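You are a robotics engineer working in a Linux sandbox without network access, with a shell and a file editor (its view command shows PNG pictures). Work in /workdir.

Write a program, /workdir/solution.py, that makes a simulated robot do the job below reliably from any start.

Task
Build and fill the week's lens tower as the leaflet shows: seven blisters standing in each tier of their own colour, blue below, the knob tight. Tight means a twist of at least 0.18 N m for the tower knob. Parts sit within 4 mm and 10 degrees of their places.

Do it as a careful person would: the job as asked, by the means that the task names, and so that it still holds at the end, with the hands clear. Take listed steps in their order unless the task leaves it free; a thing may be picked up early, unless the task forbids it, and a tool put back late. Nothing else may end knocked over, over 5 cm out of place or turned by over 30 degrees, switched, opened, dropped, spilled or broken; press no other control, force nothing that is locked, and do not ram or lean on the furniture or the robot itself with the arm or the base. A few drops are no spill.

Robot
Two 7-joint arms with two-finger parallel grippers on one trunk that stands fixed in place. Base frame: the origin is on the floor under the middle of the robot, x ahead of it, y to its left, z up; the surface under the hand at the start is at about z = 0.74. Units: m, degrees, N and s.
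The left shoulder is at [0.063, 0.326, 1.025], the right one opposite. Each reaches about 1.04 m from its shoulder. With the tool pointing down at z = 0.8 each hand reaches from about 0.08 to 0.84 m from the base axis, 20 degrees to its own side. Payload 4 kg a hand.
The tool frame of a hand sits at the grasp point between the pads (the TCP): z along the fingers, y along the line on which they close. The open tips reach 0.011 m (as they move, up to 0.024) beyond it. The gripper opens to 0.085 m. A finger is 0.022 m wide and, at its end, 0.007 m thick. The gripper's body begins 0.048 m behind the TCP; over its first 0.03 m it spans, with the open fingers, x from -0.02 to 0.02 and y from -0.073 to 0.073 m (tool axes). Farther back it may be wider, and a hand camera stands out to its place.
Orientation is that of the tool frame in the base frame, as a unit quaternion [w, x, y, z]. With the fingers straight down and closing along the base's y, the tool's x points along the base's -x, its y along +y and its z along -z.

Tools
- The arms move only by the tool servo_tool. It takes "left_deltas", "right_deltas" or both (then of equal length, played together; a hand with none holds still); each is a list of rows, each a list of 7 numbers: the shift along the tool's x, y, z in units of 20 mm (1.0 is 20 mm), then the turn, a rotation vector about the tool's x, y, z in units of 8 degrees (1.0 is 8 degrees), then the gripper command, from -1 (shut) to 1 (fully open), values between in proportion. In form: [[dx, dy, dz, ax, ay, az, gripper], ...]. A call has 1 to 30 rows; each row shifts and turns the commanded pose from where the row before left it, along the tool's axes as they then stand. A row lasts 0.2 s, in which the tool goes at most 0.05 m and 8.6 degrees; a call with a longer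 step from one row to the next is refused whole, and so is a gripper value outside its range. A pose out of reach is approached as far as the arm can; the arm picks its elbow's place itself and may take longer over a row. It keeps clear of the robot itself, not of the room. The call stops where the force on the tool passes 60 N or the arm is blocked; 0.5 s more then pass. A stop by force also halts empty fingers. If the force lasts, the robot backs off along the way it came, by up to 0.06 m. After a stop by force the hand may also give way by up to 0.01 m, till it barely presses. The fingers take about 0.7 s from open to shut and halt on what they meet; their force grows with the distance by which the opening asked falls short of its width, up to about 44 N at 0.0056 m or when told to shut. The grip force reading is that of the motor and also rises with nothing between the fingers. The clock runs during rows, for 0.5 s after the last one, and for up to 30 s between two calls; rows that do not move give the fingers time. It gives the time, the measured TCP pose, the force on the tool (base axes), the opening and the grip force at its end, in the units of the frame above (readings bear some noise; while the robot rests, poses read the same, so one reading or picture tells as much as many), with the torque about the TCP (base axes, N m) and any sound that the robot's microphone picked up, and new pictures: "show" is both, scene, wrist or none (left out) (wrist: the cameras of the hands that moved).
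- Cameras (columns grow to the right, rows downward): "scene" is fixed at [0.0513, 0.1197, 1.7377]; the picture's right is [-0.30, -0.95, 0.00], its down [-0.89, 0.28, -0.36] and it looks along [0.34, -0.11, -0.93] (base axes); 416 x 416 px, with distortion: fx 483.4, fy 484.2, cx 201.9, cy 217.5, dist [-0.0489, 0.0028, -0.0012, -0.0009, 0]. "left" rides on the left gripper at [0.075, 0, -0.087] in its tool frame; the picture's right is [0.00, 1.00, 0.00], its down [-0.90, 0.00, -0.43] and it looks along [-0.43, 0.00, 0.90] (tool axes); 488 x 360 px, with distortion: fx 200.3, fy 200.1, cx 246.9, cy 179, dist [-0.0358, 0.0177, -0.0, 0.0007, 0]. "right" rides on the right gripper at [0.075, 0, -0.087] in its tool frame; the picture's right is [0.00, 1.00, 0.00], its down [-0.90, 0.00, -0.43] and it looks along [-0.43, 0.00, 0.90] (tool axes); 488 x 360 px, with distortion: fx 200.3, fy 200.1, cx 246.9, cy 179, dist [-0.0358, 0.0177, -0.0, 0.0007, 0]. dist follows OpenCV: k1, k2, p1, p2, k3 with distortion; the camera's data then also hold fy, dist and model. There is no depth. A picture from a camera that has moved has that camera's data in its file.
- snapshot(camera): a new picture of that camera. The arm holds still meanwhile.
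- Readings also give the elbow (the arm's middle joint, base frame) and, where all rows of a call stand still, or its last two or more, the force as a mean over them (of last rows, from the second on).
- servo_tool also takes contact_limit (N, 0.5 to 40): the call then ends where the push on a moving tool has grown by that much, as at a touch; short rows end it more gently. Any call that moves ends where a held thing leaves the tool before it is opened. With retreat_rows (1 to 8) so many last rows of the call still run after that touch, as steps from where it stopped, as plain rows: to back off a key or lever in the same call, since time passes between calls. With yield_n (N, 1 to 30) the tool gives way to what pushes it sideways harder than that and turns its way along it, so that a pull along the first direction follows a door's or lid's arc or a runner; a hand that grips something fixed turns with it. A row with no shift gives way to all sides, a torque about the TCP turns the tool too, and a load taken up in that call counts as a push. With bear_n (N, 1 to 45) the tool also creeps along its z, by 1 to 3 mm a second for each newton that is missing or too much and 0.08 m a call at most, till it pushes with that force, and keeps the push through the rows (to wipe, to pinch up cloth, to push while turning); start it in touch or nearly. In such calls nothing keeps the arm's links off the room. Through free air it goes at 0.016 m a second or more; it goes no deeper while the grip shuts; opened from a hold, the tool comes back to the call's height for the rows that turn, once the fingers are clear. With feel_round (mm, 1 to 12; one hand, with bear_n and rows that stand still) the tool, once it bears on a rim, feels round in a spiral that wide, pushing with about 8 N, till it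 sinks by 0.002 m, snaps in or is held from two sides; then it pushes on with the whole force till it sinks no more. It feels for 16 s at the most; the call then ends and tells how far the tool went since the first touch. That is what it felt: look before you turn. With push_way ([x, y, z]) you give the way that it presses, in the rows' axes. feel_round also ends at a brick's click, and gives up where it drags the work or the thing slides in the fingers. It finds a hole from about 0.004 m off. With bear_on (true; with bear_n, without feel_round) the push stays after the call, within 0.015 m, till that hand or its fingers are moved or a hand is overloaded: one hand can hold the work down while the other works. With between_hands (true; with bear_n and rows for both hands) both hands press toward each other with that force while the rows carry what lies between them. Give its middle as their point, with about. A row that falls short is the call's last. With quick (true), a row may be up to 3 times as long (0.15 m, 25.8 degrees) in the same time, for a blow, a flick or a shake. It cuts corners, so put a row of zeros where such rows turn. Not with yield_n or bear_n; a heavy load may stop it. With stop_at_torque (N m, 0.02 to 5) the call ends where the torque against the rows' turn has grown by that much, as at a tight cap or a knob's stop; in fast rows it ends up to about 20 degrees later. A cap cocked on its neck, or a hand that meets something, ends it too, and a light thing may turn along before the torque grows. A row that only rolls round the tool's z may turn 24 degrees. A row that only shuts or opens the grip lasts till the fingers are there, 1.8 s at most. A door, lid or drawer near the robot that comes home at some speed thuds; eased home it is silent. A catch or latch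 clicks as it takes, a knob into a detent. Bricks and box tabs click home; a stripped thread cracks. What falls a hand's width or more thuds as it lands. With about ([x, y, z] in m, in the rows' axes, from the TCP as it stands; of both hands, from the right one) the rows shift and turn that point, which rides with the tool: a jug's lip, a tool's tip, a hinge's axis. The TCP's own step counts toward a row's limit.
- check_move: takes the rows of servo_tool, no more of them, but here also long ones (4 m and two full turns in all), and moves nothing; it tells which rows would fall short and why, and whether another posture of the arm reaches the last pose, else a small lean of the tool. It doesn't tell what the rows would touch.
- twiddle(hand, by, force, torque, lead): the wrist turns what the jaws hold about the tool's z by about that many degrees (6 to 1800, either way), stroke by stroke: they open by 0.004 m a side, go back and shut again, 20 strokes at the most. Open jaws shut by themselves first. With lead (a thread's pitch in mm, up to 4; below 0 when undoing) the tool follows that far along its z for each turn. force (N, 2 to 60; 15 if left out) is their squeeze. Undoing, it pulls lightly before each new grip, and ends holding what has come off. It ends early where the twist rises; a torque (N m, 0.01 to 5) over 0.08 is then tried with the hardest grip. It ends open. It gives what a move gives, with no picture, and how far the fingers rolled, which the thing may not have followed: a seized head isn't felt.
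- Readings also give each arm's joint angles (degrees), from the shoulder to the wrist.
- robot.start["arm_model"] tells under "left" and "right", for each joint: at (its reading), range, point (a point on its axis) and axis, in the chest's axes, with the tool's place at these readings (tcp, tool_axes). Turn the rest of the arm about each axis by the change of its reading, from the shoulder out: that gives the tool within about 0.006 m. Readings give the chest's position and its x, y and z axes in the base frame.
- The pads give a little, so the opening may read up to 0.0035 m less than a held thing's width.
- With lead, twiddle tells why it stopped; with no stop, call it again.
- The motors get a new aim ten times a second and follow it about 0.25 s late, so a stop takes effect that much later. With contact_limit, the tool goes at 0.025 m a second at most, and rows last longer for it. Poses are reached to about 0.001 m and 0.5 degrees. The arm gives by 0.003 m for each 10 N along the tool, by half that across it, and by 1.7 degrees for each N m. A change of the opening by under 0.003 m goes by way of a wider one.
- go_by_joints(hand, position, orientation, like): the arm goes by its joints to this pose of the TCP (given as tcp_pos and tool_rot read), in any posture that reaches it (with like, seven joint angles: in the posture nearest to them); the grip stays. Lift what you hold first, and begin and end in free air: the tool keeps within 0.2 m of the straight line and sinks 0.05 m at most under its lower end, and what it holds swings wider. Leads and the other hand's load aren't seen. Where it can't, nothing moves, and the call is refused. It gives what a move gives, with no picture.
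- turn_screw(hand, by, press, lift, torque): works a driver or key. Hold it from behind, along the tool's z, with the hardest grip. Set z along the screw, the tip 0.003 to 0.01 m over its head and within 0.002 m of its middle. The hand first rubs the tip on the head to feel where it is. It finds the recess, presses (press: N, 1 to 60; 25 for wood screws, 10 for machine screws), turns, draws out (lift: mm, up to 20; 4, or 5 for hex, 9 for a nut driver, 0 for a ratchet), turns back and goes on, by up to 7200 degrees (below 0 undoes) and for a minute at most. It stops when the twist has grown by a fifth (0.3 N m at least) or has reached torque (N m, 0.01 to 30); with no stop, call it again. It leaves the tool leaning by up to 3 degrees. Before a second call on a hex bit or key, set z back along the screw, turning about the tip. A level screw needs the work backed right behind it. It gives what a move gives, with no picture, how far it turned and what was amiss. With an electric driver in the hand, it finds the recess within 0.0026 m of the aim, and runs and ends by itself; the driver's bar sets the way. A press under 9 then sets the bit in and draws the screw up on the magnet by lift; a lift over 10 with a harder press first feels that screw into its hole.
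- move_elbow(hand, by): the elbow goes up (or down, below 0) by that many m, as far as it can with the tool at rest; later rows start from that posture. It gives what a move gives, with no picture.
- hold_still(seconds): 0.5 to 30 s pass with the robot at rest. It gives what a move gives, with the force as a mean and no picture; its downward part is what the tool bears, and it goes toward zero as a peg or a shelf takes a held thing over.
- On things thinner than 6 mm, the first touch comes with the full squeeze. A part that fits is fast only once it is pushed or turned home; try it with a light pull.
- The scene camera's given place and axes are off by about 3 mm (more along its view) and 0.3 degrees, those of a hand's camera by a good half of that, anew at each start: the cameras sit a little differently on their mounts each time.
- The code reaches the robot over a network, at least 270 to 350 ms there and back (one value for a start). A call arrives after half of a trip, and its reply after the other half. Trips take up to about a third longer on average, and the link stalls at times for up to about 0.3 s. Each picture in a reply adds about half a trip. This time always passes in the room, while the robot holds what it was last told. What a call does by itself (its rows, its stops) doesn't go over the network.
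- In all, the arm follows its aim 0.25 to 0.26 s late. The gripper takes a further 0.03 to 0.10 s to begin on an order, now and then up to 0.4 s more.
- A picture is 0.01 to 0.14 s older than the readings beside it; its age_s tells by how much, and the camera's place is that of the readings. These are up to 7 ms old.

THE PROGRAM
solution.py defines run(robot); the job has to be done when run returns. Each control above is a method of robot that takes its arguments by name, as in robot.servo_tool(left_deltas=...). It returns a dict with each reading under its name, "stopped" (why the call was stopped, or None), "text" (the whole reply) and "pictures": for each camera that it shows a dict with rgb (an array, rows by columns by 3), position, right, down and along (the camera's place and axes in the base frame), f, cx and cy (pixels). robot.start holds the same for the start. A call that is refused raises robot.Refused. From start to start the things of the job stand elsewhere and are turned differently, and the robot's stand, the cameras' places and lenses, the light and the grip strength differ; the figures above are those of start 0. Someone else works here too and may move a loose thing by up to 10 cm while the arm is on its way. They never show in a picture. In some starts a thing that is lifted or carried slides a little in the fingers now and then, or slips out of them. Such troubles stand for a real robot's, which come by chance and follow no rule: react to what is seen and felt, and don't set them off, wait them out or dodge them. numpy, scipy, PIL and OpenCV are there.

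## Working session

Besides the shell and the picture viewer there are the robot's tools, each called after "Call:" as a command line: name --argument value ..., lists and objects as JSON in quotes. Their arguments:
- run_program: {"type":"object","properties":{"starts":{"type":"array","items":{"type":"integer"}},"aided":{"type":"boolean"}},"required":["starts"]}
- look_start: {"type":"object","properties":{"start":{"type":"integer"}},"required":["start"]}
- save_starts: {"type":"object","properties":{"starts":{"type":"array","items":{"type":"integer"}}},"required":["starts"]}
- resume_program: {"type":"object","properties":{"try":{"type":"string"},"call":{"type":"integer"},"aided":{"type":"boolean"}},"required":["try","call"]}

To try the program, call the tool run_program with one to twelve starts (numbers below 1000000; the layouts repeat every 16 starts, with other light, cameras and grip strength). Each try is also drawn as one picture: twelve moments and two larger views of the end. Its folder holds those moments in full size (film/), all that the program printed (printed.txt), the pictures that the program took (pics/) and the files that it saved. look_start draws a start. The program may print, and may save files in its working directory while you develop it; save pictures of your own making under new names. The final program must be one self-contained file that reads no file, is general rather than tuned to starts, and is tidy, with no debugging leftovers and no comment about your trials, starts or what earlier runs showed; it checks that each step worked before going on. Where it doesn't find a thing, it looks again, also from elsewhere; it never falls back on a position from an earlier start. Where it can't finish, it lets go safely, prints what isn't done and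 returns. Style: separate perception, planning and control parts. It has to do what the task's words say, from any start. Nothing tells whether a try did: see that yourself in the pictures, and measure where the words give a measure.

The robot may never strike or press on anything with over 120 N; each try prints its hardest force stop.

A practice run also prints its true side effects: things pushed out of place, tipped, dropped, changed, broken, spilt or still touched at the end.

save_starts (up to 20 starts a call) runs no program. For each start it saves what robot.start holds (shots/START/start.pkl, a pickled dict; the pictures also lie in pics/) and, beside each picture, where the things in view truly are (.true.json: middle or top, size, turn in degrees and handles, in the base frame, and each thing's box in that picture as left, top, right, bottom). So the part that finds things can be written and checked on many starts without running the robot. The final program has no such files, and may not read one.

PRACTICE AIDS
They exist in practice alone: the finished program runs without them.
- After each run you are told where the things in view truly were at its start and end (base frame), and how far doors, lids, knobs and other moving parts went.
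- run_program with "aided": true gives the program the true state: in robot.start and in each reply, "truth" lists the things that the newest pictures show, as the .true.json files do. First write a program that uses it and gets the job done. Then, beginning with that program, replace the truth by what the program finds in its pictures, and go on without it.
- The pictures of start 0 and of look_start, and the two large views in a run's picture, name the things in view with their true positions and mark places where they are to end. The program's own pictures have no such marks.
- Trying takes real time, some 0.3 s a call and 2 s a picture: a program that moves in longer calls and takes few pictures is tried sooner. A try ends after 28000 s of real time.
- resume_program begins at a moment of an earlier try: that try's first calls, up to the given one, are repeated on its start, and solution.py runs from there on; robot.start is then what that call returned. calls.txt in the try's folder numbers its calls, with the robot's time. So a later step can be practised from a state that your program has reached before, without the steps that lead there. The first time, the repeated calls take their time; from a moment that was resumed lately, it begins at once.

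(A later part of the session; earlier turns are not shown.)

```bash
cd /workdir; ls; wc -l src/* dev/*; cat src/e_planning.py
```

```text
dev
pics
runs
shots
solution.py
src
start0
tmp
   185 src/a_geometry.py
   271 src/b_views.py
   231 src/c_shapes.py
   211 src/d_search.py
   181 src/d_stray.py
   257 src/e_planning.py
   209 src/f_control.py
   608 src/g_job.py
     9 dev/build.py
    19 dev/e1.py
    38 dev/e2.py
    23 dev/e3.py
    37 dev/e4.py
    13 dev/e5.py
    33 dev/e6.py
    33 dev/e7.py
    21 dev/e8.py
     8 dev/e9.py
    45 dev/env.py
    56 dev/hook.py
    42 dev/lib0.py
    55 dev/lib1.py
    29 dev/vis.py
  2614 total

# ======================================================================================
# Planning
# ======================================================================================

DOWN = pose(rotation=np.diag([-1.0, 1.0, -1.0]))
PAD_HALF = 11 * MM
UPPER_ARM, FOREARM, WRIST = 0.421, 0.314, 0.310
ROW_TURN = 8.0


def attitude(yaw, lean=0.0):
    """The tool pointing down, its camera behind that heading, and leaning toward its camera."""
    return turn('z', yaw) @ turn('y', -lean) @ DOWN


def look_pose(target, distance, yaw, lean=0.0, slant=10.0):
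    """The tool's pose that has `target` in the camera's view, `slant` degrees off the fingers' way."""
    axes = attitude(yaw, lean)
    sight = np.array([-np.sin(np.radians(slant)), 0, np.cos(np.radians(slant))])
    return pose(np.asarray(target) - carry(axes, sight * distance + place(CAMERA_SEAT))) @ axes


def pinch(width, floor, lean):
    """The tool's pose, in a part's frame, that holds it with the pads' lowest edge at `floor`."""
    tip, axes = finger_reach(width), attitude(0, lean)
    touch = carry(axes, (6 * MM * np.sin(np.radians(lean)), 0, tip - 5 * MM))
    lowest = min(carry(axes, (x, 0, tip))[2] for x in (-PAD_HALF, PAD_HALF))
    return shift(-touch[0], 0, floor - lowest) @ axes


def shallow_pinch(width, floor, lean, depth):
    """The same, with the pads reaching only `depth` past the part's middle, toward a table."""
    grip = pinch(width, floor, lean)
    side = np.sign(lean)
    reach = max(side * carry(grip, (x, 0, finger_reach(width)))[0] for x in (-PAD_HALF, PAD_HALF))
    return shift(side * (depth - reach)) @ grip


def hand_points(opening):
    """Points on the skin of the gripper, its camera and the wrist, in the tool's frame."""
    tip, inner = finger_reach(opening), opening / 2
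    xs = np.linspace(-PAD_HALF, PAD_HALF, 5)
    half = [*product(xs, (inner, inner + 8 * MM), (tip, tip - 0.006, tip - 0.012)),
            *product(xs, (inner, inner + 0.015), (tip - 0.02, tip - 0.028, tip - 0.037)),
            *product((-0.02, 0, 0.02), (inner + 0.005, inner + 0.026), (tip - 0.045,)),
            *product((-0.02, 0, 0.02), np.linspace(0, max(0.05, inner + 0.031), 6), (-0.048, -0.063, -0.078))]
    body = [spokes(20) * radius - UP * back for radius, back in (
        (0.046, 0.083), (0.046, 0.095), (0.046, 0.11), (0.046, 0.13), (0.048, 0.17), (0.048, 0.22), (0.055, 0.3))]
    camera = place(CAMERA_SEAT) + np.array(list(product((-0.02, 0, 0.02), (-0.022, 0, 0.022), (-0.03, 0.005))))
    return np.vstack([half, np.array(half) * (1, -1, 1), *body, camera])


def skin_points(shape):
    """Points on the outside of a part, in its own frame."""
    solids = shape.solids(pose())
    return np.vstack([*(solid.corners() for solid in solids), *(solid.skin(0.015)[0] for solid in solids)])


def clearance(tools, points, solids):
    """The least gap between the points, carried through those poses, and the solids."""
    cloud = np.vstack([carry(tool, points) for tool in tools])
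    return min([solid.distance(cloud).min() for solid in solids], default=1.0)


def shoulder(side):
    return np.array([0.063, side * 0.328, 1.025])


def wound_yaws(tool, side, present):
    """The ways to count the tool's heading that keep the last joint in its range, the best first."""
    way = place(tool) - shoulder(side)
    seam = np.degrees(np.arctan2(way[1], way[0]))
    wound = (side * (heading(tool) - seam)) % 360
    counts = [count for count in (wound, wound - 360, wound + 360) if -40 < count < 400]
    counts.sort(key=lambda count: abs(seam + side * count - present) + 1000 * (abs(count - 180) > 192))
    return [seam + side * count for count in counts]


def strain(tool, side):
    """0 for a pose that the arm takes with ease; it grows toward the limits of the joints."""
    wrist = carry(tool, (0, 0, -WRIST))
    span = np.linalg.norm(wrist - shoulder(side))
    way = (wrist - shoulder(side)) / span
    along = np.clip((UPPER_ARM ** 2 - FOREARM ** 2 + span ** 2) / (2 * span), 0, UPPER_ARM)
    elbow = shoulder(side) + along * way + np.sqrt(UPPER_ARM ** 2 - along ** 2) * unit(UP - way[2] * way)
    forearm = unit(wrist - elbow)
    bend = np.degrees(np.arccos(np.clip(forearm @ tool[:3, 2], -1, 1)))
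    offset = place(tool) - shoulder(side)
    seam = abs(wrap(heading(tool) - np.degrees(np.arctan2(offset[1], offset[0]))))
    return float(3 * soft(span, 0.29, 0.24) + 3 * soft(span, 0.67, 0.73) + 2 * soft(bend, 40, 15)
                 + 3 * soft(bend, 98, 117) + soft(seam, 35, 0))


def between(start, start_yaw, end, end_yaw, step, swing=ROW_TURN):
    """Poses a row apart on the straight way from one pose to another."""
    first, last = (turn('z', -yaw)[:3, :3] @ tool[:3, :3] for tool, yaw in ((start, start_yaw), (end, end_yaw)))
    rest = Rotation.from_matrix(first.T @ last).as_rotvec()
    way = place(end) - place(start)
    count = max(1, int(np.ceil(max(np.linalg.norm(way) / step,
                                   (abs(end_yaw - start_yaw) + np.degrees(np.linalg.norm(rest))) / swing))))
    return [upright(place(start) + way * share, start_yaw + (end_yaw - start_yaw) * share)
            @ pose(rotation=first) @ nudge(np.r_[0, 0, 0, rest * share])
            for share in np.arange(1, count + 1) / count]


def at_height(tool, height):
    return shift(z=height - tool[2, 3]) @ tool


def detour(start, end, centre, radius):
    """Level points from start to end that go round a circle instead of through it."""
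    way = np.linspace(start[:2], end[:2], 60) - centre[:2]
    angles = np.unwrap(np.arctan2(way[:, 1], way[:, 0]))
    spans = np.maximum(np.hypot(*way.T), min(radius, *np.hypot(*way[[0, -1]].T)))
    gone = np.r_[0, np.cumsum(np.hypot(np.diff(spans), spans[1:] * np.diff(angles)) + 1e-9)]
    angles, spans = (np.interp(np.linspace(0, gone[-1], 60), gone, values) for values in (angles, spans))
    return centre[:2] + spans[:, None] * np.c_[np.cos(angles), np.sin(angles)]


def plan_route(start, start_yaw, end, end_yaw, points, solids, step, avoid=None):
    """Up, across as low as the solids allow, and down; None if no height is clear.

    With `avoid`, a centre and a radius, the way across goes round that circle.
    """
    track = detour(place(start), place(end), *avoid) if avoid else np.linspace(start[:2, 3], end[:2, 3], 60)
    stretch = max(1, np.hypot(*np.diff(track, axis=0).T).sum() / max(apart(start, end), MM))

    def across(floor, spacing):
        tools = [start, *between(start, start_yaw, end, end_yaw, spacing / stretch)]
        spots = [np.interp(np.linspace(0, 1, len(tools)), np.linspace(0, 1, 60), column) for column in track.T]
        return [pose((x, y, max(tool[2, 3], floor)), tool[:3, :3]) for tool, x, y in zip(tools, *spots)]

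    low, high = sorted((start[2, 3], end[2, 3]))
    for floor in np.r_[np.arange(low, high, 0.02), high + np.arange(0, 0.3, 0.02)]:
        if clearance(across(floor, 0.015), points, solids) > 0.015:
            first, *rest = across(floor, step)
            up = [*between(start, start_yaw, first, start_yaw, step), first] if floor > start[2, 3] else []
            down = [rest[-1], *between(rest[-1], end_yaw, end, end_yaw, step)] if floor > end[2, 3] else []
            return up + rest + down
    return None


class Grip:
    """A way to hold a part: the tool's pose in the part's frame, and the width between the pads.

    The rank is 0 where the part can be built in as it is held, 1 where it can be stood upright
    for a better grip, and 2 where it can only be laid somewhere else.
    """

    def __init__(self, frame, width, rank, spare=0.016):
        self.pose, self.width, self.rank, self.opening = frame, width, rank, width + spare

    def lean(self):
        return 180 - tilt(self.pose)

    def retreat(self, frame):
        """The way out from a part at `frame`: as nearly upward as the pads allow."""
        closing = (frame @ self.pose)[:3, 1]
        return unit(UP - closing[2] * closing)

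    def room(self, frame, solids):
        """The hand's clearance at a part; the finger tips are granted a closer pass than the rest."""
        points, tool = hand_points(self.opening), frame @ self.pose
        tips = points[:, 2] > finger_reach(self.opening) - 0.015
        tools = [pose(self.retreat(frame) * back) @ tool for back in (0, 0.012, 0.025)]
        return min(clearance(tools, points[tips], solids) + 6 * MM, clearance(tools, points[~tips], solids))


def round_grips(shape, seat, tower):
    """Grips across the hub. Low on the post, the hand has to lean to keep clear of the post's top."""
    width = 2 * shape.hub_radius
    floor = shape.height - 13 * MM if shape in (SPACER, KNOB) else shape.deck + 1.5 * MM
    grips = []
    for lean in (0, 10, 18, 26, 34, 45):
        frame = pinch(width, floor, lean)
        gap = clearance([seat @ frame], hand_points(width + 0.004), tower)
        note('lean', lean, 'gap %.1f' % (gap * 1e3))  #D
        grips += [Grip(turn('z', yaw) @ frame, width, int(gap < 4 * MM)) for yaw in range(0, 360, 15)]
    if shape in (SPACER, KNOB):
        grips += [Grip(turn('z', yaw) @ shift(z=shape.height / 2) @ turn('y', -90) @ pinch(width, -6 * MM, 0), width, 2)
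                  for yaw in range(0, 360, 30)]
    return grips


def blister_grips(slot_lean):
    """Grips on the plate above the rails, across the rails, and from end to end."""
    on_plate, width = shift(y=BLISTER.plate / 2 - BLISTER.half_depth), 2 * BLISTER.half_width
    depth = BLISTER.half_depth - 0.8 * MM

    def plate_grip(yaw, lean, rank):
        frame = on_plate @ turn('z', yaw) @ pinch(0, BLISTER.rail_height + 3 * MM, lean)
        return Grip(frame, BLISTER.plate, rank, 0.014)

    grips = [plate_grip(180, slot_lean, 0)]
    grips += [plate_grip(yaw, lean, 1 + (abs(lean) > 50))
              for yaw, lean in product((0, 180), (0, 20, -20, 35, -35, 48, -48, 90, -90))]
    grips += [Grip(turn('z', yaw) @ shallow_pinch(width, 5 * MM, lean, depth), width, 1 + (abs(lean) > 50), 0.011)
              for yaw, lean in product((90, -90), (33, 40, 48, 70, 90, -90))]
    grips += [Grip(shift(z=BLISTER.height / 2) @ turn('x', face) @ turn('z', yaw) @ pinch(BLISTER.height, -depth, 0),
                   BLISTER.height, 2.5, 0.011) for face, yaw in product((90, -90), (0, 180))]
    return grips


def floor_under(part):
    """The table or the mat, whichever a part lies on."""
    lowest = carry(part.pose, skin_points(part.shape))[:, 2].min()
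    return Box(pose(), (-2, -2, 0), (2, 2, MAT_TOP if lowest > MAT_TOP - 3 * MM else TABLE_TOP))


class Scene:
    """What is known of the things on the table. The stack begins with the foot."""

    def __init__(self):
        self.loose, self.fixtures, self.stack, self.mat_points = [], [], [], []

    @property
    def foot(self):
        return self.stack[0]

    def named(self, name):
        return [part for part in self.loose if part.name == name]

    def parts(self, without=None):
        blisters = [Part('blister', BLISTER, tier.colour, tier.pose @ TIER.seat(day))
                    for tier in self.stack for day in tier.filled]
        return [part for part in [*self.loose, *self.fixtures, *self.stack, *blisters]
                if part is not without and part.located]

    def solids(self, without=None):
        return [solid for part in self.parts(without) for solid in part.solids()]

    def next_seat(self):
        """The pose of the next part on the post, turned as the foot is."""
        return self.foot.pose @ shift(z=sum(part.shape.height for part in self.stack))

    def add_to_stack(self, part, frame):
        self.loose.remove(part)
        self.stack.append(part)
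        part.pose, part.located = frame, True

    def shift_tower(self, offset):
        for part in self.stack:
            part.pose = shift(*offset[:2]) @ part.pose

    def free_spots(self, radius, near, most=5):
        """Clear places on the mat for a thing of that radius, the roomiest and nearest first."""
        hull = cv2.convexHull(np.array(self.mat_points, np.float32)[:, :2])
        spots = np.array([(x, y, MAT_TOP + 0.012) for x, y in GRID[::6, ::6].reshape(-1, 2)
                          if cv2.pointPolygonTest(hull, (x, y), True) > min(radius, 0.025)])
        room = np.min([solid.distance(spots) for solid in self.solids()], 0) - radius
        merit = np.minimum(room, 0.06) - 0.1 * np.linalg.norm(spots[:, :2] - near[:2], axis=1) - (room < 0.01)
        chosen = []
        while len(chosen) < most and merit.max() > -0.5:
            chosen.append(spots[merit.argmax(), :2])
            merit[np.linalg.norm(spots[:, :2] - chosen[-1], axis=1) < 0.035] = -1
        return chosen
```

```bash
cd /workdir; cat src/f_control.py; cat dev/hook.py; cat dev/build.py
```

```text
# ======================================================================================
# Control
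# ======================================================================================

WIDE_OPEN = 0.085
HOME_JOINTS = {'left': [-20, 20, -45, 95, 15, 75, 150], 'right': [-35, 20, -65, 95, 20, 78, 147]}


class Trouble(Exception):
    """A step did not work; the message says what was seen or felt."""


class Slipped(Trouble):
    """The part in the hand has left it."""


class Arm:
    """One arm with its gripper and its camera."""

    def __init__(self, robot, name):
        self.robot, self.name, self.side = robot, name, 1 if name == 'left' else -1
        self.mount, self.asked_opening, self.yaw = Mount(), WIDE_OPEN, 0.0
        self.load, self.grip, self.hold, self.offset = None, None, None, np.zeros(3)
        self.read(robot.start)

    def read(self, reply):
        w, x, y, z = reply[self.name + '_tool_rot']
        self.tool = pose(reply[self.name + '_tcp_pos'] + self.offset, Rotation.from_quat([x, y, z, w]).as_matrix())
        self.yaw += wrap(heading(self.tool) - self.yaw)
        self.opening = reply[self.name + '_opening']
        self.force = np.array(reply[self.name + '_ft_force'])
        self.joints = np.array(reply[self.name + '_joint angles'])
        return reply

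    def look(self):
        """Takes a picture. The camera's place tells the hand's better than the readings do."""
        view = View(self.robot.snapshot(camera=self.name)['pictures'][self.name], self.opening, self.mount)
        self.offset += (place(view.tool) - place(self.tool)) / 2
        self.tool = view.tool
        return view

    def points(self):
        """Points on the hand and on what it holds, in the tool's frame."""
        points = hand_points(self.opening if self.load else self.asked_opening)
        return np.vstack([points, carry(self.hold, skin_points(self.load.shape))]) if self.load else points

    def rows(self, tools):
        grip = float(np.clip(2 * self.asked_opening / WIDE_OPEN - 1, -1, 1))
        steps = [step_of(inverse(a) @ b) for a, b in zip([self.tool, *tools], tools)]
        return [[*map(float, step[:3] / 0.02), *map(float, np.degrees(step[3:]) / 8), grip] for step in steps]

    def follow(self, tools, **options):
        """Runs through poses that are a row apart. Gives the reason of a stop, or None."""
        rows = self.rows(tools)
        for first in range(0, len(rows), 30):
            yaw = self.yaw + sum(wrap(heading(b) - heading(a))
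                                 for a, b in zip([self.tool, *tools[first:]], tools[first:first + 30]))
            reply = self.robot.servo_tool(**{self.name + '_deltas': rows[first:first + 30]}, **options)
            self.yaw = (self.yaw + yaw) / 2 if reply['stopped'] else yaw
            self.read(reply)
            if self.load and (self.opening < self.grip.width / 2 or 'left the tool' in (reply['stopped'] or '')):
                raise Slipped(f'the {self.unload().name} slipped out of the {self.name} hand')
            if reply['stopped']:
                return reply['stopped']
        return None

    def move(self, target, step=0.03, **options):
        """A straight move with little turning."""
        yaw = self.yaw + wrap(heading(target) - self.yaw)
        return self.follow(between(self.tool, self.yaw, target, yaw, step), **options)

    def rise(self, height, step=0.03):
        if height > self.tool[2, 3]:
            self.move(at_height(self.tool, height), step)

    def settle(self, target, within, tries=4):
        """Corrects the pose until it is level within `within` of the target."""
        for _ in range(tries):
            if apart(self.tool, target) < within and abs(self.tool[2, 3] - target[2, 3]) < within + MM:
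                break
            if np.linalg.norm(self.force) > 5:
                break
            self.move(target)

    def routes(self, target, solids, avoid=None):
        """Yields the clear ways to a pose, the best first."""
        for yaw, circle_to_avoid in product(wound_yaws(target, self.side, self.yaw), [avoid, None][not avoid:]):
            route = plan_route(self.tool, self.yaw, target, yaw, self.points(), solids,
                               0.03 if self.load else 0.045, circle_to_avoid)
            if route:
                yield route

    def effort(self, tool):
        return strain(tool, self.side) + abs(wound_yaws(tool, self.side, self.yaw)[0] - self.yaw) / 400

    def can_follow(self, tools):
        picks = np.unique(np.linspace(0, len(tools) - 1, min(len(tools), 30)).round().astype(int))
        try:
            reply = self.robot.check_move(**{self.name + '_deltas': self.rows([tools[i] for i in picks])})
        except self.robot.Refused:
            return False
        return 'every row is in reach' in reply['text']

    def drive(self, route):
        stopped = self.follow(route)
        miss = step_of(inverse(route[-1]) @ self.tool)
        if stopped or np.linalg.norm(miss[:3]) > 0.012 or np.linalg.norm(miss[3:]) > np.radians(4):
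            raise Trouble(f'the {self.name} arm did not arrive ({stopped or "out of reach"})')

    def set_opening(self, opening):
        self.asked_opening = opening
        self.follow([self.tool])

    def unload(self):
        """Notes that the hand no longer holds its part, and gives that part."""
        part, self.load = self.load, None
        part.pose = self.tool @ self.hold
        return part

    def let_go(self, spare):
        part = self.unload()
        self.set_opening(self.grip.width + spare)
        return part

    def twist(self, degrees, torque):
        """Turns the knob between the fingers; gives how far, and whether the torque was reached."""
        reply = self.read(self.robot.twiddle(hand=self.name, by=degrees, force=15, torque=torque,
                                             lead=float(np.sign(degrees) * KNOB.pitch / MM)))
        self.asked_opening = self.opening
        return abs(reply.get('fingers rolled', 0)), 'rose to the torque' in (reply['stopped'] or '')

    def go_home(self):
        """Goes to the arm's own side, elbow up, with the last joint unwound."""
        self.read(self.robot.go_by_joints(hand=self.name, position=[0.42, self.side * 0.27, 1.07],
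                                          orientation=[0, 0, 1, 0], like=HOME_JOINTS[self.name]))
        self.yaw = heading(self.tool)

    def rest_pose(self):
        return shift(0.36, self.side * 0.46, 1.06) @ attitude(self.side * 75)



class Arms:
    """Both arms. One works at a time, and its ways keep clear of what the scene holds."""

    def __init__(self, robot, scene):
        self.scene, self.both = scene, [Arm(robot, 'left'), Arm(robot, 'right')]

    def ranked(self, position, poses=()):
        """The arm on that side of the tower first, unless the poses are much easier for the other."""
        side = np.sign(position[1] - (self.scene.foot.pose[1, 3] if self.scene.stack else 0))
        return sorted(self.both, key=lambda arm: (arm.side != side) + sum(strain(tool, arm.side) for tool in poses))

    def make_way_for(self, arm):
        for other in self.both:
            if other is not arm and apart(other.tool, other.rest_pose()) > 0.02:
                self.travel(other, [other.rest_pose()])
        return arm

    def travel(self, arm, targets, then=None, avoid=None):
        """Goes to the first of the targets from which the arm can go on, and gives its number."""
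        solids = self.scene.solids()
        for fresh_posture in (False, True)[:2 - bool(arm.load)]:
            if fresh_posture and targets:
                self.go_home(arm)
            for number, target in enumerate(targets):
                for route in arm.routes(target, solids, avoid):
                    if arm.can_follow(route + ([then[number]] if then else [])):
                        arm.drive(route)
                        return number
                note('no way', arm.name, number, brief(target))  #D
        raise Trouble(f'the {arm.name} arm finds no way')

    def go_home(self, arm):
        arm.rise(1.03)
        arm.go_home()

    def view_poses(self, arm, position, distance, slant, yaws, leans=(0, 20)):
        """Poses that show a place, the easiest and clearest first."""
        solids, points = self.scene.solids(), arm.points()
        tools, costs = [], []
        for extra, lean, yaw in product((0, 0.04, 0.09), leans, yaws):
            tool = look_pose(position, distance + extra, yaw, lean, slant + lean)
            eye = place(tool @ CAMERA_SEAT)
            sight = np.linspace(position + unit(eye - position) * 0.05, eye, 20)
            if clearance([tool], points, solids) > 0.018:
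                tools.append(tool)
                costs.append(arm.effort(tool) + 12 * extra + abs(lean - leans[0]) / 50
                             + 1.5 * (clearance([pose()], sight, solids) < 0.01))
        return [tools[i] for i in np.argsort(costs)]

    def look_at(self, arm, position, distance=0.27, slant=8.0):
        """A picture of a place from above."""
        self.travel(arm, self.view_poses(arm, position, distance, slant, range(0, 360, 30))[:8])
        return arm.look()

    def look_around(self, arm, position, count=3):
        """Pictures of a place from different sides."""
        arm.asked_opening, views = WIDE_OPEN, []
        for _ in range(count):
            yaws = [yaw for yaw in range(0, 360, 20)
                    if all(abs(wrap(yaw - heading(view.tool))) > 85 for view in views)]
            try:
                self.travel(arm, self.view_poses(arm, position, 0.21, 12, yaws, (10, -5))[:6])
            except Trouble:
                break
            views.append(arm.look())
        return views

# ---------------- development hooks ----------------
import pickle as _pk, traceback as _tb, time as _tm
np.set_printoptions(precision=1, suppress=True, linewidth=200)
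_S = {'t': 0.0, 'n': 0, 'pic': 0, 'log': [], 'f': None, 'job': None}
def brief(f): return '(%.1f %.1f %.1f y%.1f t%.1f)' % (*(place(f) * 1e3), heading(f), tilt(f))
def note(*a):
    t = '[%d %.0f p%d] ' % (_S['n'], _S['t'], _S['pic']) + ' '.join(str(x) for x in a)
    if _S['f']: _S['f'].write(t + '\n'); _S['f'].flush()
    elif _S.get('echo'): print(t)
class _Proxy:
    def __init__(s, r): s._r = r; s.start = r.start; s.Refused = r.Refused
    def __getattr__(s, name):
        def call(**k):
            _S['n'] += 1
            try: rep = getattr(s._r, name)(**k)
            except s.Refused as e:
                note('REFUSED', name, str(e)[:300]); _S['log'].append({'name': name, 'args': k, 'refused': str(e)}); raise
            _S['t'] = rep.get('time', _S['t'])
            e = {'name': name, 'args': k, 'reply': {a: b for a, b in rep.items() if a != 'pictures'}, 'pics': {}}
            for c, p in (rep.get('pictures') or {}).items():
                _S['pic'] += 1
                e['pics'][c] = {**{a: b for a, b in p.items() if a != 'rgb'}, 'no': _S['pic']}
            j = _S['job']
            if e['pics'] and j is not None and k.get('camera') in ('left', 'right'):
                a = j.arms.both[k['camera'] == 'right']
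                e['state'] = dict(tool=a.tool, opening=a.opening, mount=a.mount.error.copy(), hold=a.hold if a.load else None, load=a.load.name if a.load else None,
                                  parts=[(p.name, type(p.shape).__name__, p.pose) for p in j.scene.parts()])
            if name == 'check_move' and 'every row' not in rep['text']: note('check', rep['text'][:260].replace('\n', ' '))
            if name in ('twiddle',) or (rep.get('stopped') and ('contact_limit' not in k or 'left the' in rep['stopped'])): note(name, 'stopped', rep.get('stopped'), rep.get('left_tcp_pos'), rep.get('right_tcp_pos'))
            for key in rep:
                if 'sound' in key and rep[key]: note('SOUND', rep[key])
            if e['pics'] and 'truth' in rep and e.get('state') and e['state']['load']:
                F = a.tool @ a.hold; sh = a.load.shape; mid = carry(F, (0, 0, sh.height / 2))
                T = [t for t in rep['truth'] if a.load.name.split()[-1] in t['name'] and 'centre' in t]
                if T:
                    t = min(T, key=lambda t: np.linalg.norm(np.array(t['centre']) - mid))
                    note('   TRUE hold', a.load.name, F[:3, :3].T @ (np.array(t['centre']) - mid) * 1e3, 'z %.0f' % (F[2, 3] * 1e3), {k: v for k, v in t.items() if k not in ('name', 'centre', 'box', 'handles', 'size', 'foot_top_z')})
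            _S['log'].append(e)
            return rep
        return call
_init = Builder.__init__
def _init2(self, robot): _init(self, robot); _S['job'] = self
Builder.__init__ = _init2
_run = run
_print = print
def print(*a, **k):
    if _S['f']: note('PRINT', *a)
    _print(*a, **k)
def run(robot):
    _S['f'] = open('notes.txt', 'w'); t0 = _tm.process_time()
    try: _run(_Proxy(robot))
    except Exception:
        note(_tb.format_exc()); print(_tb.format_exc()[-500:])
    note('end cpu %.0f' % (_tm.process_time() - t0))
    _pk.dump(_S['log'], open('log.pkl', 'wb'))
import glob,sys,re
s=''.join(open(f).read() for f in sorted(glob.glob('/workdir/src/*.py')))
if len(sys.argv)>1 and sys.argv[1]=='final':
    s=''.join(l for l in s.splitlines(True) if not l.rstrip().endswith('#D'))
else:
    s+=open('/workdir/dev/hook.py').read()
    for f in sys.argv[1:]: s+=open(f).read()
compile(s,'solution.py','exec')
open('/workdir/solution.py','w').write(s); print(len(s.splitlines()),'lines')
```

```bash
cd /workdir; sed -n 1,330p src/g_job.py
```

```text
# ======================================================================================
# The job: looking
# ======================================================================================

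SEARCH_PLACES = [np.array([x, y, MAT_TOP]) for x in (0.33, 0.52, 0.68) for y in (-0.38, -0.14, 0.14, 0.38)]


class Scout:
    """Moves the cameras about, and keeps the scene up to date with what they show."""

    def __init__(self, arms, scene):
        self.arms, self.scene = arms, scene

    def arm_at(self, position):
        return self.arms.make_way_for(self.arms.ranked(position)[0])

    def take_stock(self):
        scene, views = self.scene, []
        for arm in self.arms.both:
            arm.go_home()
            for x in (0.30, 0.50):
                self.arms.travel(arm, [look_pose((x, arm.side * 0.2, 1.12), 0, 0)])
                views.append(arm.look())
            self.arms.travel(arm, [arm.rest_pose()])
        scene.stack += self.round_parts('foot', FOOT, 'dark', 1, views)
        leaflet = find_leaflet(views, scene.foot.pose)
        if leaflet is not None:
            scene.fixtures.append(Part('leaflet', LEAFLET, 'white', leaflet))
        for kind in (('blue tier', TIER, 'blue', 1), ('purple tier', TIER, 'purple', 1), ('lid', LID, 'white', 1),
                     ('spacer', SPACER, 'white', 2), ('knob', KNOB, 'dark', 1)):
            scene.loose += self.round_parts(*kind, views)
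        for colour in ('purple', 'blue'):
            tier, = scene.named(colour + ' tier')
            arm = self.arm_at(place(tier.pose))
            near = self.calibrate(arm, tier) + [view for view in views if view.mount is arm.mount]
            self.count_blisters(arm, tier, near)
        for part in scene.parts():
            if part.shape is not LEAFLET and tilt(part.pose) < 1 and part.pose[2, 3] > MAT_TOP - MM:
                scene.mat_points += list(part.solids()[0].corners())
        self.find_tower(arm)

    def round_parts(self, name, shape, colour, count, views):
        """Finds parts in the views, and adds views from elsewhere until all are found."""
        places = sorted(SEARCH_PLACES, key=lambda spot: -abs(spot[1]))
        while True:
            frames = find_round(shape, colour, views, self.scene.parts(), count)
            if len(frames) == count:
                return [Part(name, shape, colour, frame) for frame in frames]
            if not places:
                raise Trouble(f'no {name} is in sight')
            spot = places.pop(0)
            views.append(self.arms.look_at(self.arm_at(spot), spot, 0.33))

    def count_blisters(self, arm, tier, views):
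        """Notes the blisters of a tier's colour; those not in sight are left to be sought later."""
        name, racks = tier.colour + ' blister', place(tier.pose) - (0.15, 0, 0)
        for offset in ((0, 0, 0), (0.04, 0.05, 0), (-0.04, -0.05, 0), None):
            frames = find_blisters(tier.colour, views, self.scene.parts())
            if frames:
                racks = np.mean([place(frame) for frame in frames], 0)
            if len(frames) == DAYS or offset is None:
                break
            views.append(self.arms.look_at(arm, racks + offset, 0.23))
        self.scene.fixtures += [Part('rack', RACK, 'wood', frame) for frame in frames]
        for number in range(DAYS):
            part = Part(name, BLISTER, tier.colour, frames[number] if number < len(frames) else pose(racks))
            part.located = number < len(frames)
            self.scene.loose.append(part)

    def calibrate(self, arm, tier):
        """Learns how the camera sits from views of a tier from all round; gives those views."""
        built_in, views = tier in self.scene.stack, []
        solids = FOOT.masks(self.scene.foot.pose) if built_in else self.scene.foot.solids()
        arm.asked_opening = WIDE_OPEN
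        for yaw, distance, lean in [(30, 0.27, 0), (110, 0.19, 0), (200, 0.27, -12), (290, 0.19, 0)] * 3:
            deck, yaws = place(tier.pose) + UP * TIER.deck, arm.side * (yaw + np.array([0, -20, 20]))
            self.arms.travel(arm, self.arms.view_poses(arm, deck, distance, 12 - lean, yaws, (lean, lean + 15))[:8])
            view = arm.look()
            guess = search_shape(TIER, [tier.pose], [view], 6 * MM, solids=solids)[0][1]
            if fit_shape(TIER, guess, [view], (4 * MM, 4 * MM, 3 * MM, 2, 2, 3), solids).share < 0.6:
                views = []
                self.find_tower(arm) if built_in else self.find_again(tier)
                self.arms.make_way_for(arm)
                continue
            views.append(view)
            if len(views) == 4:
                sway = (1e-5, 1e-3, 1e-3) if built_in else (MM, 1e-3, 1e-3) if tilt(tier.pose) < 1 else (1.5 * MM, 4, 4)
                earlier = arm.mount.error
                fit = fit_shape(TIER, tier.pose, views, (5 * MM, 5 * MM, *sway, 5), solids,
                                (5, 4, 3, 2, 1.5, 1.5), arm.mount)
                note('mount', arm.name, arm.mount.error[:3] * 1e3, np.degrees(arm.mount.error[3:]), np.round(fit.shares, 2), brief(fit.pose))  #D
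                if min(fit.shares) > 0.6:
                    if built_in:
                        self.note_tower(tier, fit.pose)
                    else:
                        tier.pose = fit_resting(TIER, fit.pose, views).pose
                    return views
                views, arm.mount.error = [], earlier
        raise Trouble(f'the views of the {tier.name} do not agree')

    def tower_mark(self):
        """The topmost wide part of the tower, its shape as it shows now, and what may hide it."""
        mark = [part for part in self.scene.stack if part.shape in (FOOT, TIER, LID)][-1]
        solids = self.scene.solids(without=mark) + FOOT.masks(self.scene.foot.pose) * (mark.shape is TIER)
        return mark, Tier(mark.filled) if mark.shape is TIER else mark.shape, solids

    def note_tower(self, mark, frame):
        self.scene.shift_tower(place(frame) - place(mark.pose))
        mark.pose = upright(place(mark.pose), heading(frame))

    def measure_tower(self, arm, view, within=0.0):
        """Measures the tower near where it was, and tells whether the view shows it there.

        A shift of less than `within` is put down to the view, and changes nothing.
        """
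        mark, shape, solids = self.tower_mark()
        if arm.load:
            solids += arm.load.shape.solids(view.tool @ arm.hold)
        yaws = (0, -3, 3) if mark.shape is TIER and not arm.load and len(mark.filled) < DAYS else (0,)
        guess = search_shape(shape, [mark.pose @ turn('z', yaw) for yaw in yaws], [view], 6 * MM, solids=solids)[0][1]
        spin = 2 if mark.shape is TIER and len(mark.filled) < DAYS else 1e-3
        fit = fit_shape(shape, guess, [view], (4 * MM, 4 * MM, 1e-5, 1e-3, 1e-3, spin), solids, (4, 2, 1.5))
        note('tower', mark.name, 'share %.2f n %d' % (fit.share, fit.count), 'moved', (place(fit.pose) - place(mark.pose))[:2] * 1e3, '%.1f' % wrap(heading(fit.pose) - heading(mark.pose)), 'load' * bool(arm.load))  #D
        if fit.share < 0.5 or fit.count < 25:
            return False
        if apart(fit.pose, mark.pose) >= within:
            self.note_tower(mark, fit.pose)
        return True

    def find_tower(self, arm):
        """Looks at the tower from above, past what the hand holds, and follows it if it was moved."""
        for distance in (0.27, 0.33, 0.40):
            mark, shape, _ = self.tower_mark()
            view = self.arms.look_at(arm, place(mark.pose) + UP * mark.shape.height, distance, -5 if arm.load else 3)
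            earlier = mark.pose
            if not self.measure_tower(arm, view):
                guesses = [mark.pose @ turn('z', yaw) for yaw in (range(-24, 25, 6) if mark.shape is TIER else [0])]
                self.note_tower(mark, search_shape(shape, guesses, [view], 0.11, 2 * MM)[0][1])
                if not self.measure_tower(arm, view):
                    self.note_tower(mark, earlier)
                    continue
            foot = self.scene.foot
            if mark is foot:
                foot.pose = foot.pose @ turn('z', foot_heading([view], foot.pose))
            elif apart(mark.pose, earlier) > 0.01:
                foot.pose = foot.pose @ turn('z', heading(mark.pose) - heading(earlier))
            return
        raise Trouble('the tower is out of sight')

    def find_again(self, part):
        """Seeks a part that is not where it should be: round its last place first, then all over."""
        part.located, last = False, part.middle()
        places = [last, last, *sorted(SEARCH_PLACES, key=lambda spot: np.linalg.norm(spot - last))]
        for _ in range(len(places)):
            spot = places.pop(0)
            on_tower = np.hypot(*(spot - place(self.scene.foot.pose))[:2]) < TIER.radius
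            spot = np.r_[spot[:2], min(spot[2], self.scene.next_seat()[2, 3]) if on_tower else MAT_TOP + 0.015]
            views = self.arms.look_around(self.arm_at(spot), spot)
            found = self.identify(part, views, spot) if len(views) > 1 else None
            note('find again', part.name, spot * 1e3, len(views), found and (brief(found[0]), found[1]))  #D
            if found:
                part.pose, part.resting = found
                if part.resting or np.hypot(*(part.middle() - spot)[:2]) < 0.06:
                    part.located = True
                    return
                places.insert(0, part.middle())
        raise Trouble(f'the {part.name} is nowhere to be seen')

    def identify(self, part, views, spot):
        others = self.scene.parts(without=part)
        frames = [] if part.shape is BLISTER else find_round(part.shape, part.colour, views, others)
        return (frames[0], True) if frames else find_fallen(part.shape, part.colour, views, others, spot, 0.13)


# ======================================================================================
# The job: picking up and putting down
# ======================================================================================

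class Handler:
    """Takes parts up, wherever and however they lie, and brings them into a grip that serves."""

    def __init__(self, arms, scene, scout):
        self.arms, self.scene, self.scout = arms, scene, scout

    def fetch(self, arm, part, grips):
        """Takes a part in a grip of rank 0; one that lies badly is stood on the mat on the way."""
        for _ in range(8):
            if not (part.located and part.resting):
                self.scout.find_again(part)
            for helper in sorted(self.arms.both, key=lambda other: other is not arm):
                options = self.rank_grips(helper, part, grips)
                if options and options[0][0] < 4:
                    break
            else:
                helper, options = arm, self.rank_grips(arm, part, grips)
            if not options:
                raise Trouble(f'there is no room to grip the {part.name}')
            if self.pick_up(self.arms.make_way_for(helper), part, [grip for _, grip in options[:8]]):
                if helper is arm and arm.grip.rank == 0:
                    return
                self.put_down(helper, grips, arm)
        raise Trouble(f'the {part.name} could not be picked up')

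    def rank_grips(self, arm, part, grips):
        """The grips for which there is room, with their costs, the cheapest first."""
        solids = [*self.scene.solids(without=part), floor_under(part)]
        options = []
        for grip in grips:
            tool = part.pose @ grip.pose
            if tool[2, 2] < -0.45 and abs(tool[2, 1]) < 0.8:
                room = grip.room(part.pose, solids)
                cost = arm.effort(tool) * (1 if grip.rank else 0.7) + 1.2 * grip.rank + abs(tool[2, 1])
                if room > 1.5 * MM:
                    options.append((cost + grip.lean() / 60 + 3 * soft(room, 8 * MM, 0), grip))
        return sorted(options, key=lambda option: option[0])

    def pick_up(self, arm, part, grips):
        """Tries the first of the grips that is in reach, and tells whether the part is held."""
        views = []
        if part.resting and part.shape is not BLISTER:
            views.append(self.arms.look_at(arm, place(part.pose) + UP * part.shape.height))
        arm.asked_opening = max(grip.opening for grip in grips[:1])
        above = 0.04 if part.shape is BLISTER else 0.05
        grip = grips[self.arms.travel(arm, [pose(grip.retreat(part.pose) * above) @ part.pose @ grip.pose for grip in grips],
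                                      [part.pose @ grip.pose for grip in grips])]
        in_part = grip.pose
        if part.resting:
            frame = self.refit(part, [*views, arm.look()])
            if frame is None:
                part.located = False
                return False
            spun = wrap(heading(frame) - heading(part.pose))
            part.pose = frame
            if part.shape is not BLISTER:
                in_part = turn('z', -spun) @ in_part
            elif abs(spun) > 30:
                return False
        target, out = part.pose @ in_part, grip.retreat(part.pose)
        note('grip', part.name, arm.name, 'rank', grip.rank, 'w %.0f lean %.0f' % (grip.width * 1e3, grip.lean()), brief(target))  #D
        arm.asked_opening = grip.opening
        arm.move(pose(out * (0.02 if part.resting else 0.028)) @ target)
        if arm.move(target, 4 * MM if part.resting else 2 * MM, contact_limit=4):
            note('touched', (place(arm.tool) - place(target)) * 1e3, arm.force)  #D
            if np.linalg.norm(place(arm.tool) - place(target)) > 4 * MM:
                return self.back_off(arm, part, out)
            arm.move(pose(out * 1.5 * MM) @ arm.tool)
        else:
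            arm.settle(target, 0.7 * MM)
        arm.set_opening(0)
        error = place(inverse(arm.tool) @ target)
        note('closed %.1f' % (arm.opening * 1e3), arm.force, error * 1e3)  #D
        if not max(grip.width - 4.5 * MM, grip.width / 2) < arm.opening < grip.width + 2.5 * MM:
            arm.set_opening(grip.opening)
            return self.back_off(arm, part, out)
        arm.load, arm.grip, arm.hold = part, grip, shift(error[0], 0, error[2]) @ inverse(in_part)
        part.located = False
        self.lift(arm)
        return True

    def refit(self, part, views):
        if part.shape is BLISTER:
            return refit_blister(part.pose, views[-1])
        found = recognise_at(part.shape, place(part.pose), views, self.scene.solids(without=part))
        return found[1].pose if found and min(found[1].shares) > 0.45 else None

    def back_off(self, arm, part, out):
        arm.move(pose(out * 0.05) @ arm.tool)
        part.located = False
        return False

    def lift(self, arm):
        """Raises the part in the hand over the racks, and off the post if it is on it."""
        frame, foot = arm.tool @ arm.hold, self.scene.foot.pose
        lowest = carry(frame, skin_points(arm.load.shape))[:, 2].min()
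        on_post = arm.load.shape is not BLISTER and apart(frame, foot) < 0.02
        clear = foot[2, 3] + FOOT.stud_top + 0.02 if on_post else max(RACK_FLOOR + 0.062, min(lowest + 0.03, 0.9))
        arm.rise(arm.tool[2, 3] + clear - lowest, 0.012)

    def put_down(self, arm, grips, next_arm):
        """Sets the part in the hand on a free spot, upright if the grip allows, and well turned."""
        part, shape = arm.load, arm.load.shape
        standing = arm.grip.rank < 2
        attitude_down = pose() if standing else pose(rotation=squared_up(arm.tool @ arm.hold, shape, 60)[:3, :3])
        centred = attitude_down @ shift(z=-shape.height / 2)
        centred = shift(z=MAT_TOP - carry(centred, skin_points(shape))[:, 2].min()) @ centred
        solids, points = [*self.scene.solids(), Box(pose(), (-2, -2, 0), (2, 2, MAT_TOP))], hand_points(arm.grip.opening)
        better = [grip for grip in grips if grip.rank == (0 if standing else 1)][::1 if shape is BLISTER else 6]
        options = []
        for spot, yaw in product(self.scene.free_spots(size_of(shape), place(arm.tool)), range(0, 360, 30)):
            frame = upright((*spot, 0), yaw) @ centred
            tool = frame @ inverse(arm.hold)
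            onward = [strain(frame @ grip.pose, next_arm.side) + 3 * soft(grip.room(frame, solids), 8 * MM, 0)
                      for grip in better if (frame @ grip.pose)[2, 2] < -0.45]
            if clearance([tool], points[points[:, 2] < 0], solids) > 6 * MM:
                options.append((arm.effort(tool) + min(onward, default=0) + 1e-3 * len(options), frame))
        frames = [frame for _, frame in sorted(options, key=lambda option: option[0])[:12]]
        tools = [frame @ inverse(arm.hold) for frame in frames]
        number = self.arms.travel(arm, [shift(z=0.03) @ tool for tool in tools], tools)
        arm.move(shift(z=0.013) @ tools[number])
        stopped = arm.move(shift(z=-3 * MM) @ tools[number], 1.5 * MM, contact_limit=2.5)
        note('put down', part.name, standing, brief(frames[number]), bool(stopped), (place(arm.tool) - place(tools[number])) * 1e3, arm.force)  #D
        arm.let_go(arm.grip.opening - arm.grip.width)
        arm.rise(arm.tool[2, 3] + 0.05, 0.012)
        part.pose, part.located, part.resting = frames[number], True, standing

    def free_hands(self, grips):
        """After a step went wrong: puts down what a hand still holds, and raises the hands."""
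        for arm in self.arms.both:
            try:
                if arm.load:
                    self.lift(arm)
                    self.put_down(arm, grips, arm)
            except Slipped:
                pass
            if not arm.load:
                arm.rise(min(arm.tool[2, 3] + 0.04, 1.0))


# ======================================================================================
# The job: building
# ======================================================================================

TIGHT = 0.26
SLOT_DEPTH = TIER.deck - TIER.slot_floor
FEELING_STEPS = [(0, 0), (0, 0), (0, 1), (0, -1), (1, 0), (-1, 0), (1, 1), (-1, -1), (-1, 1), (1, -1)]


class Builder:
```

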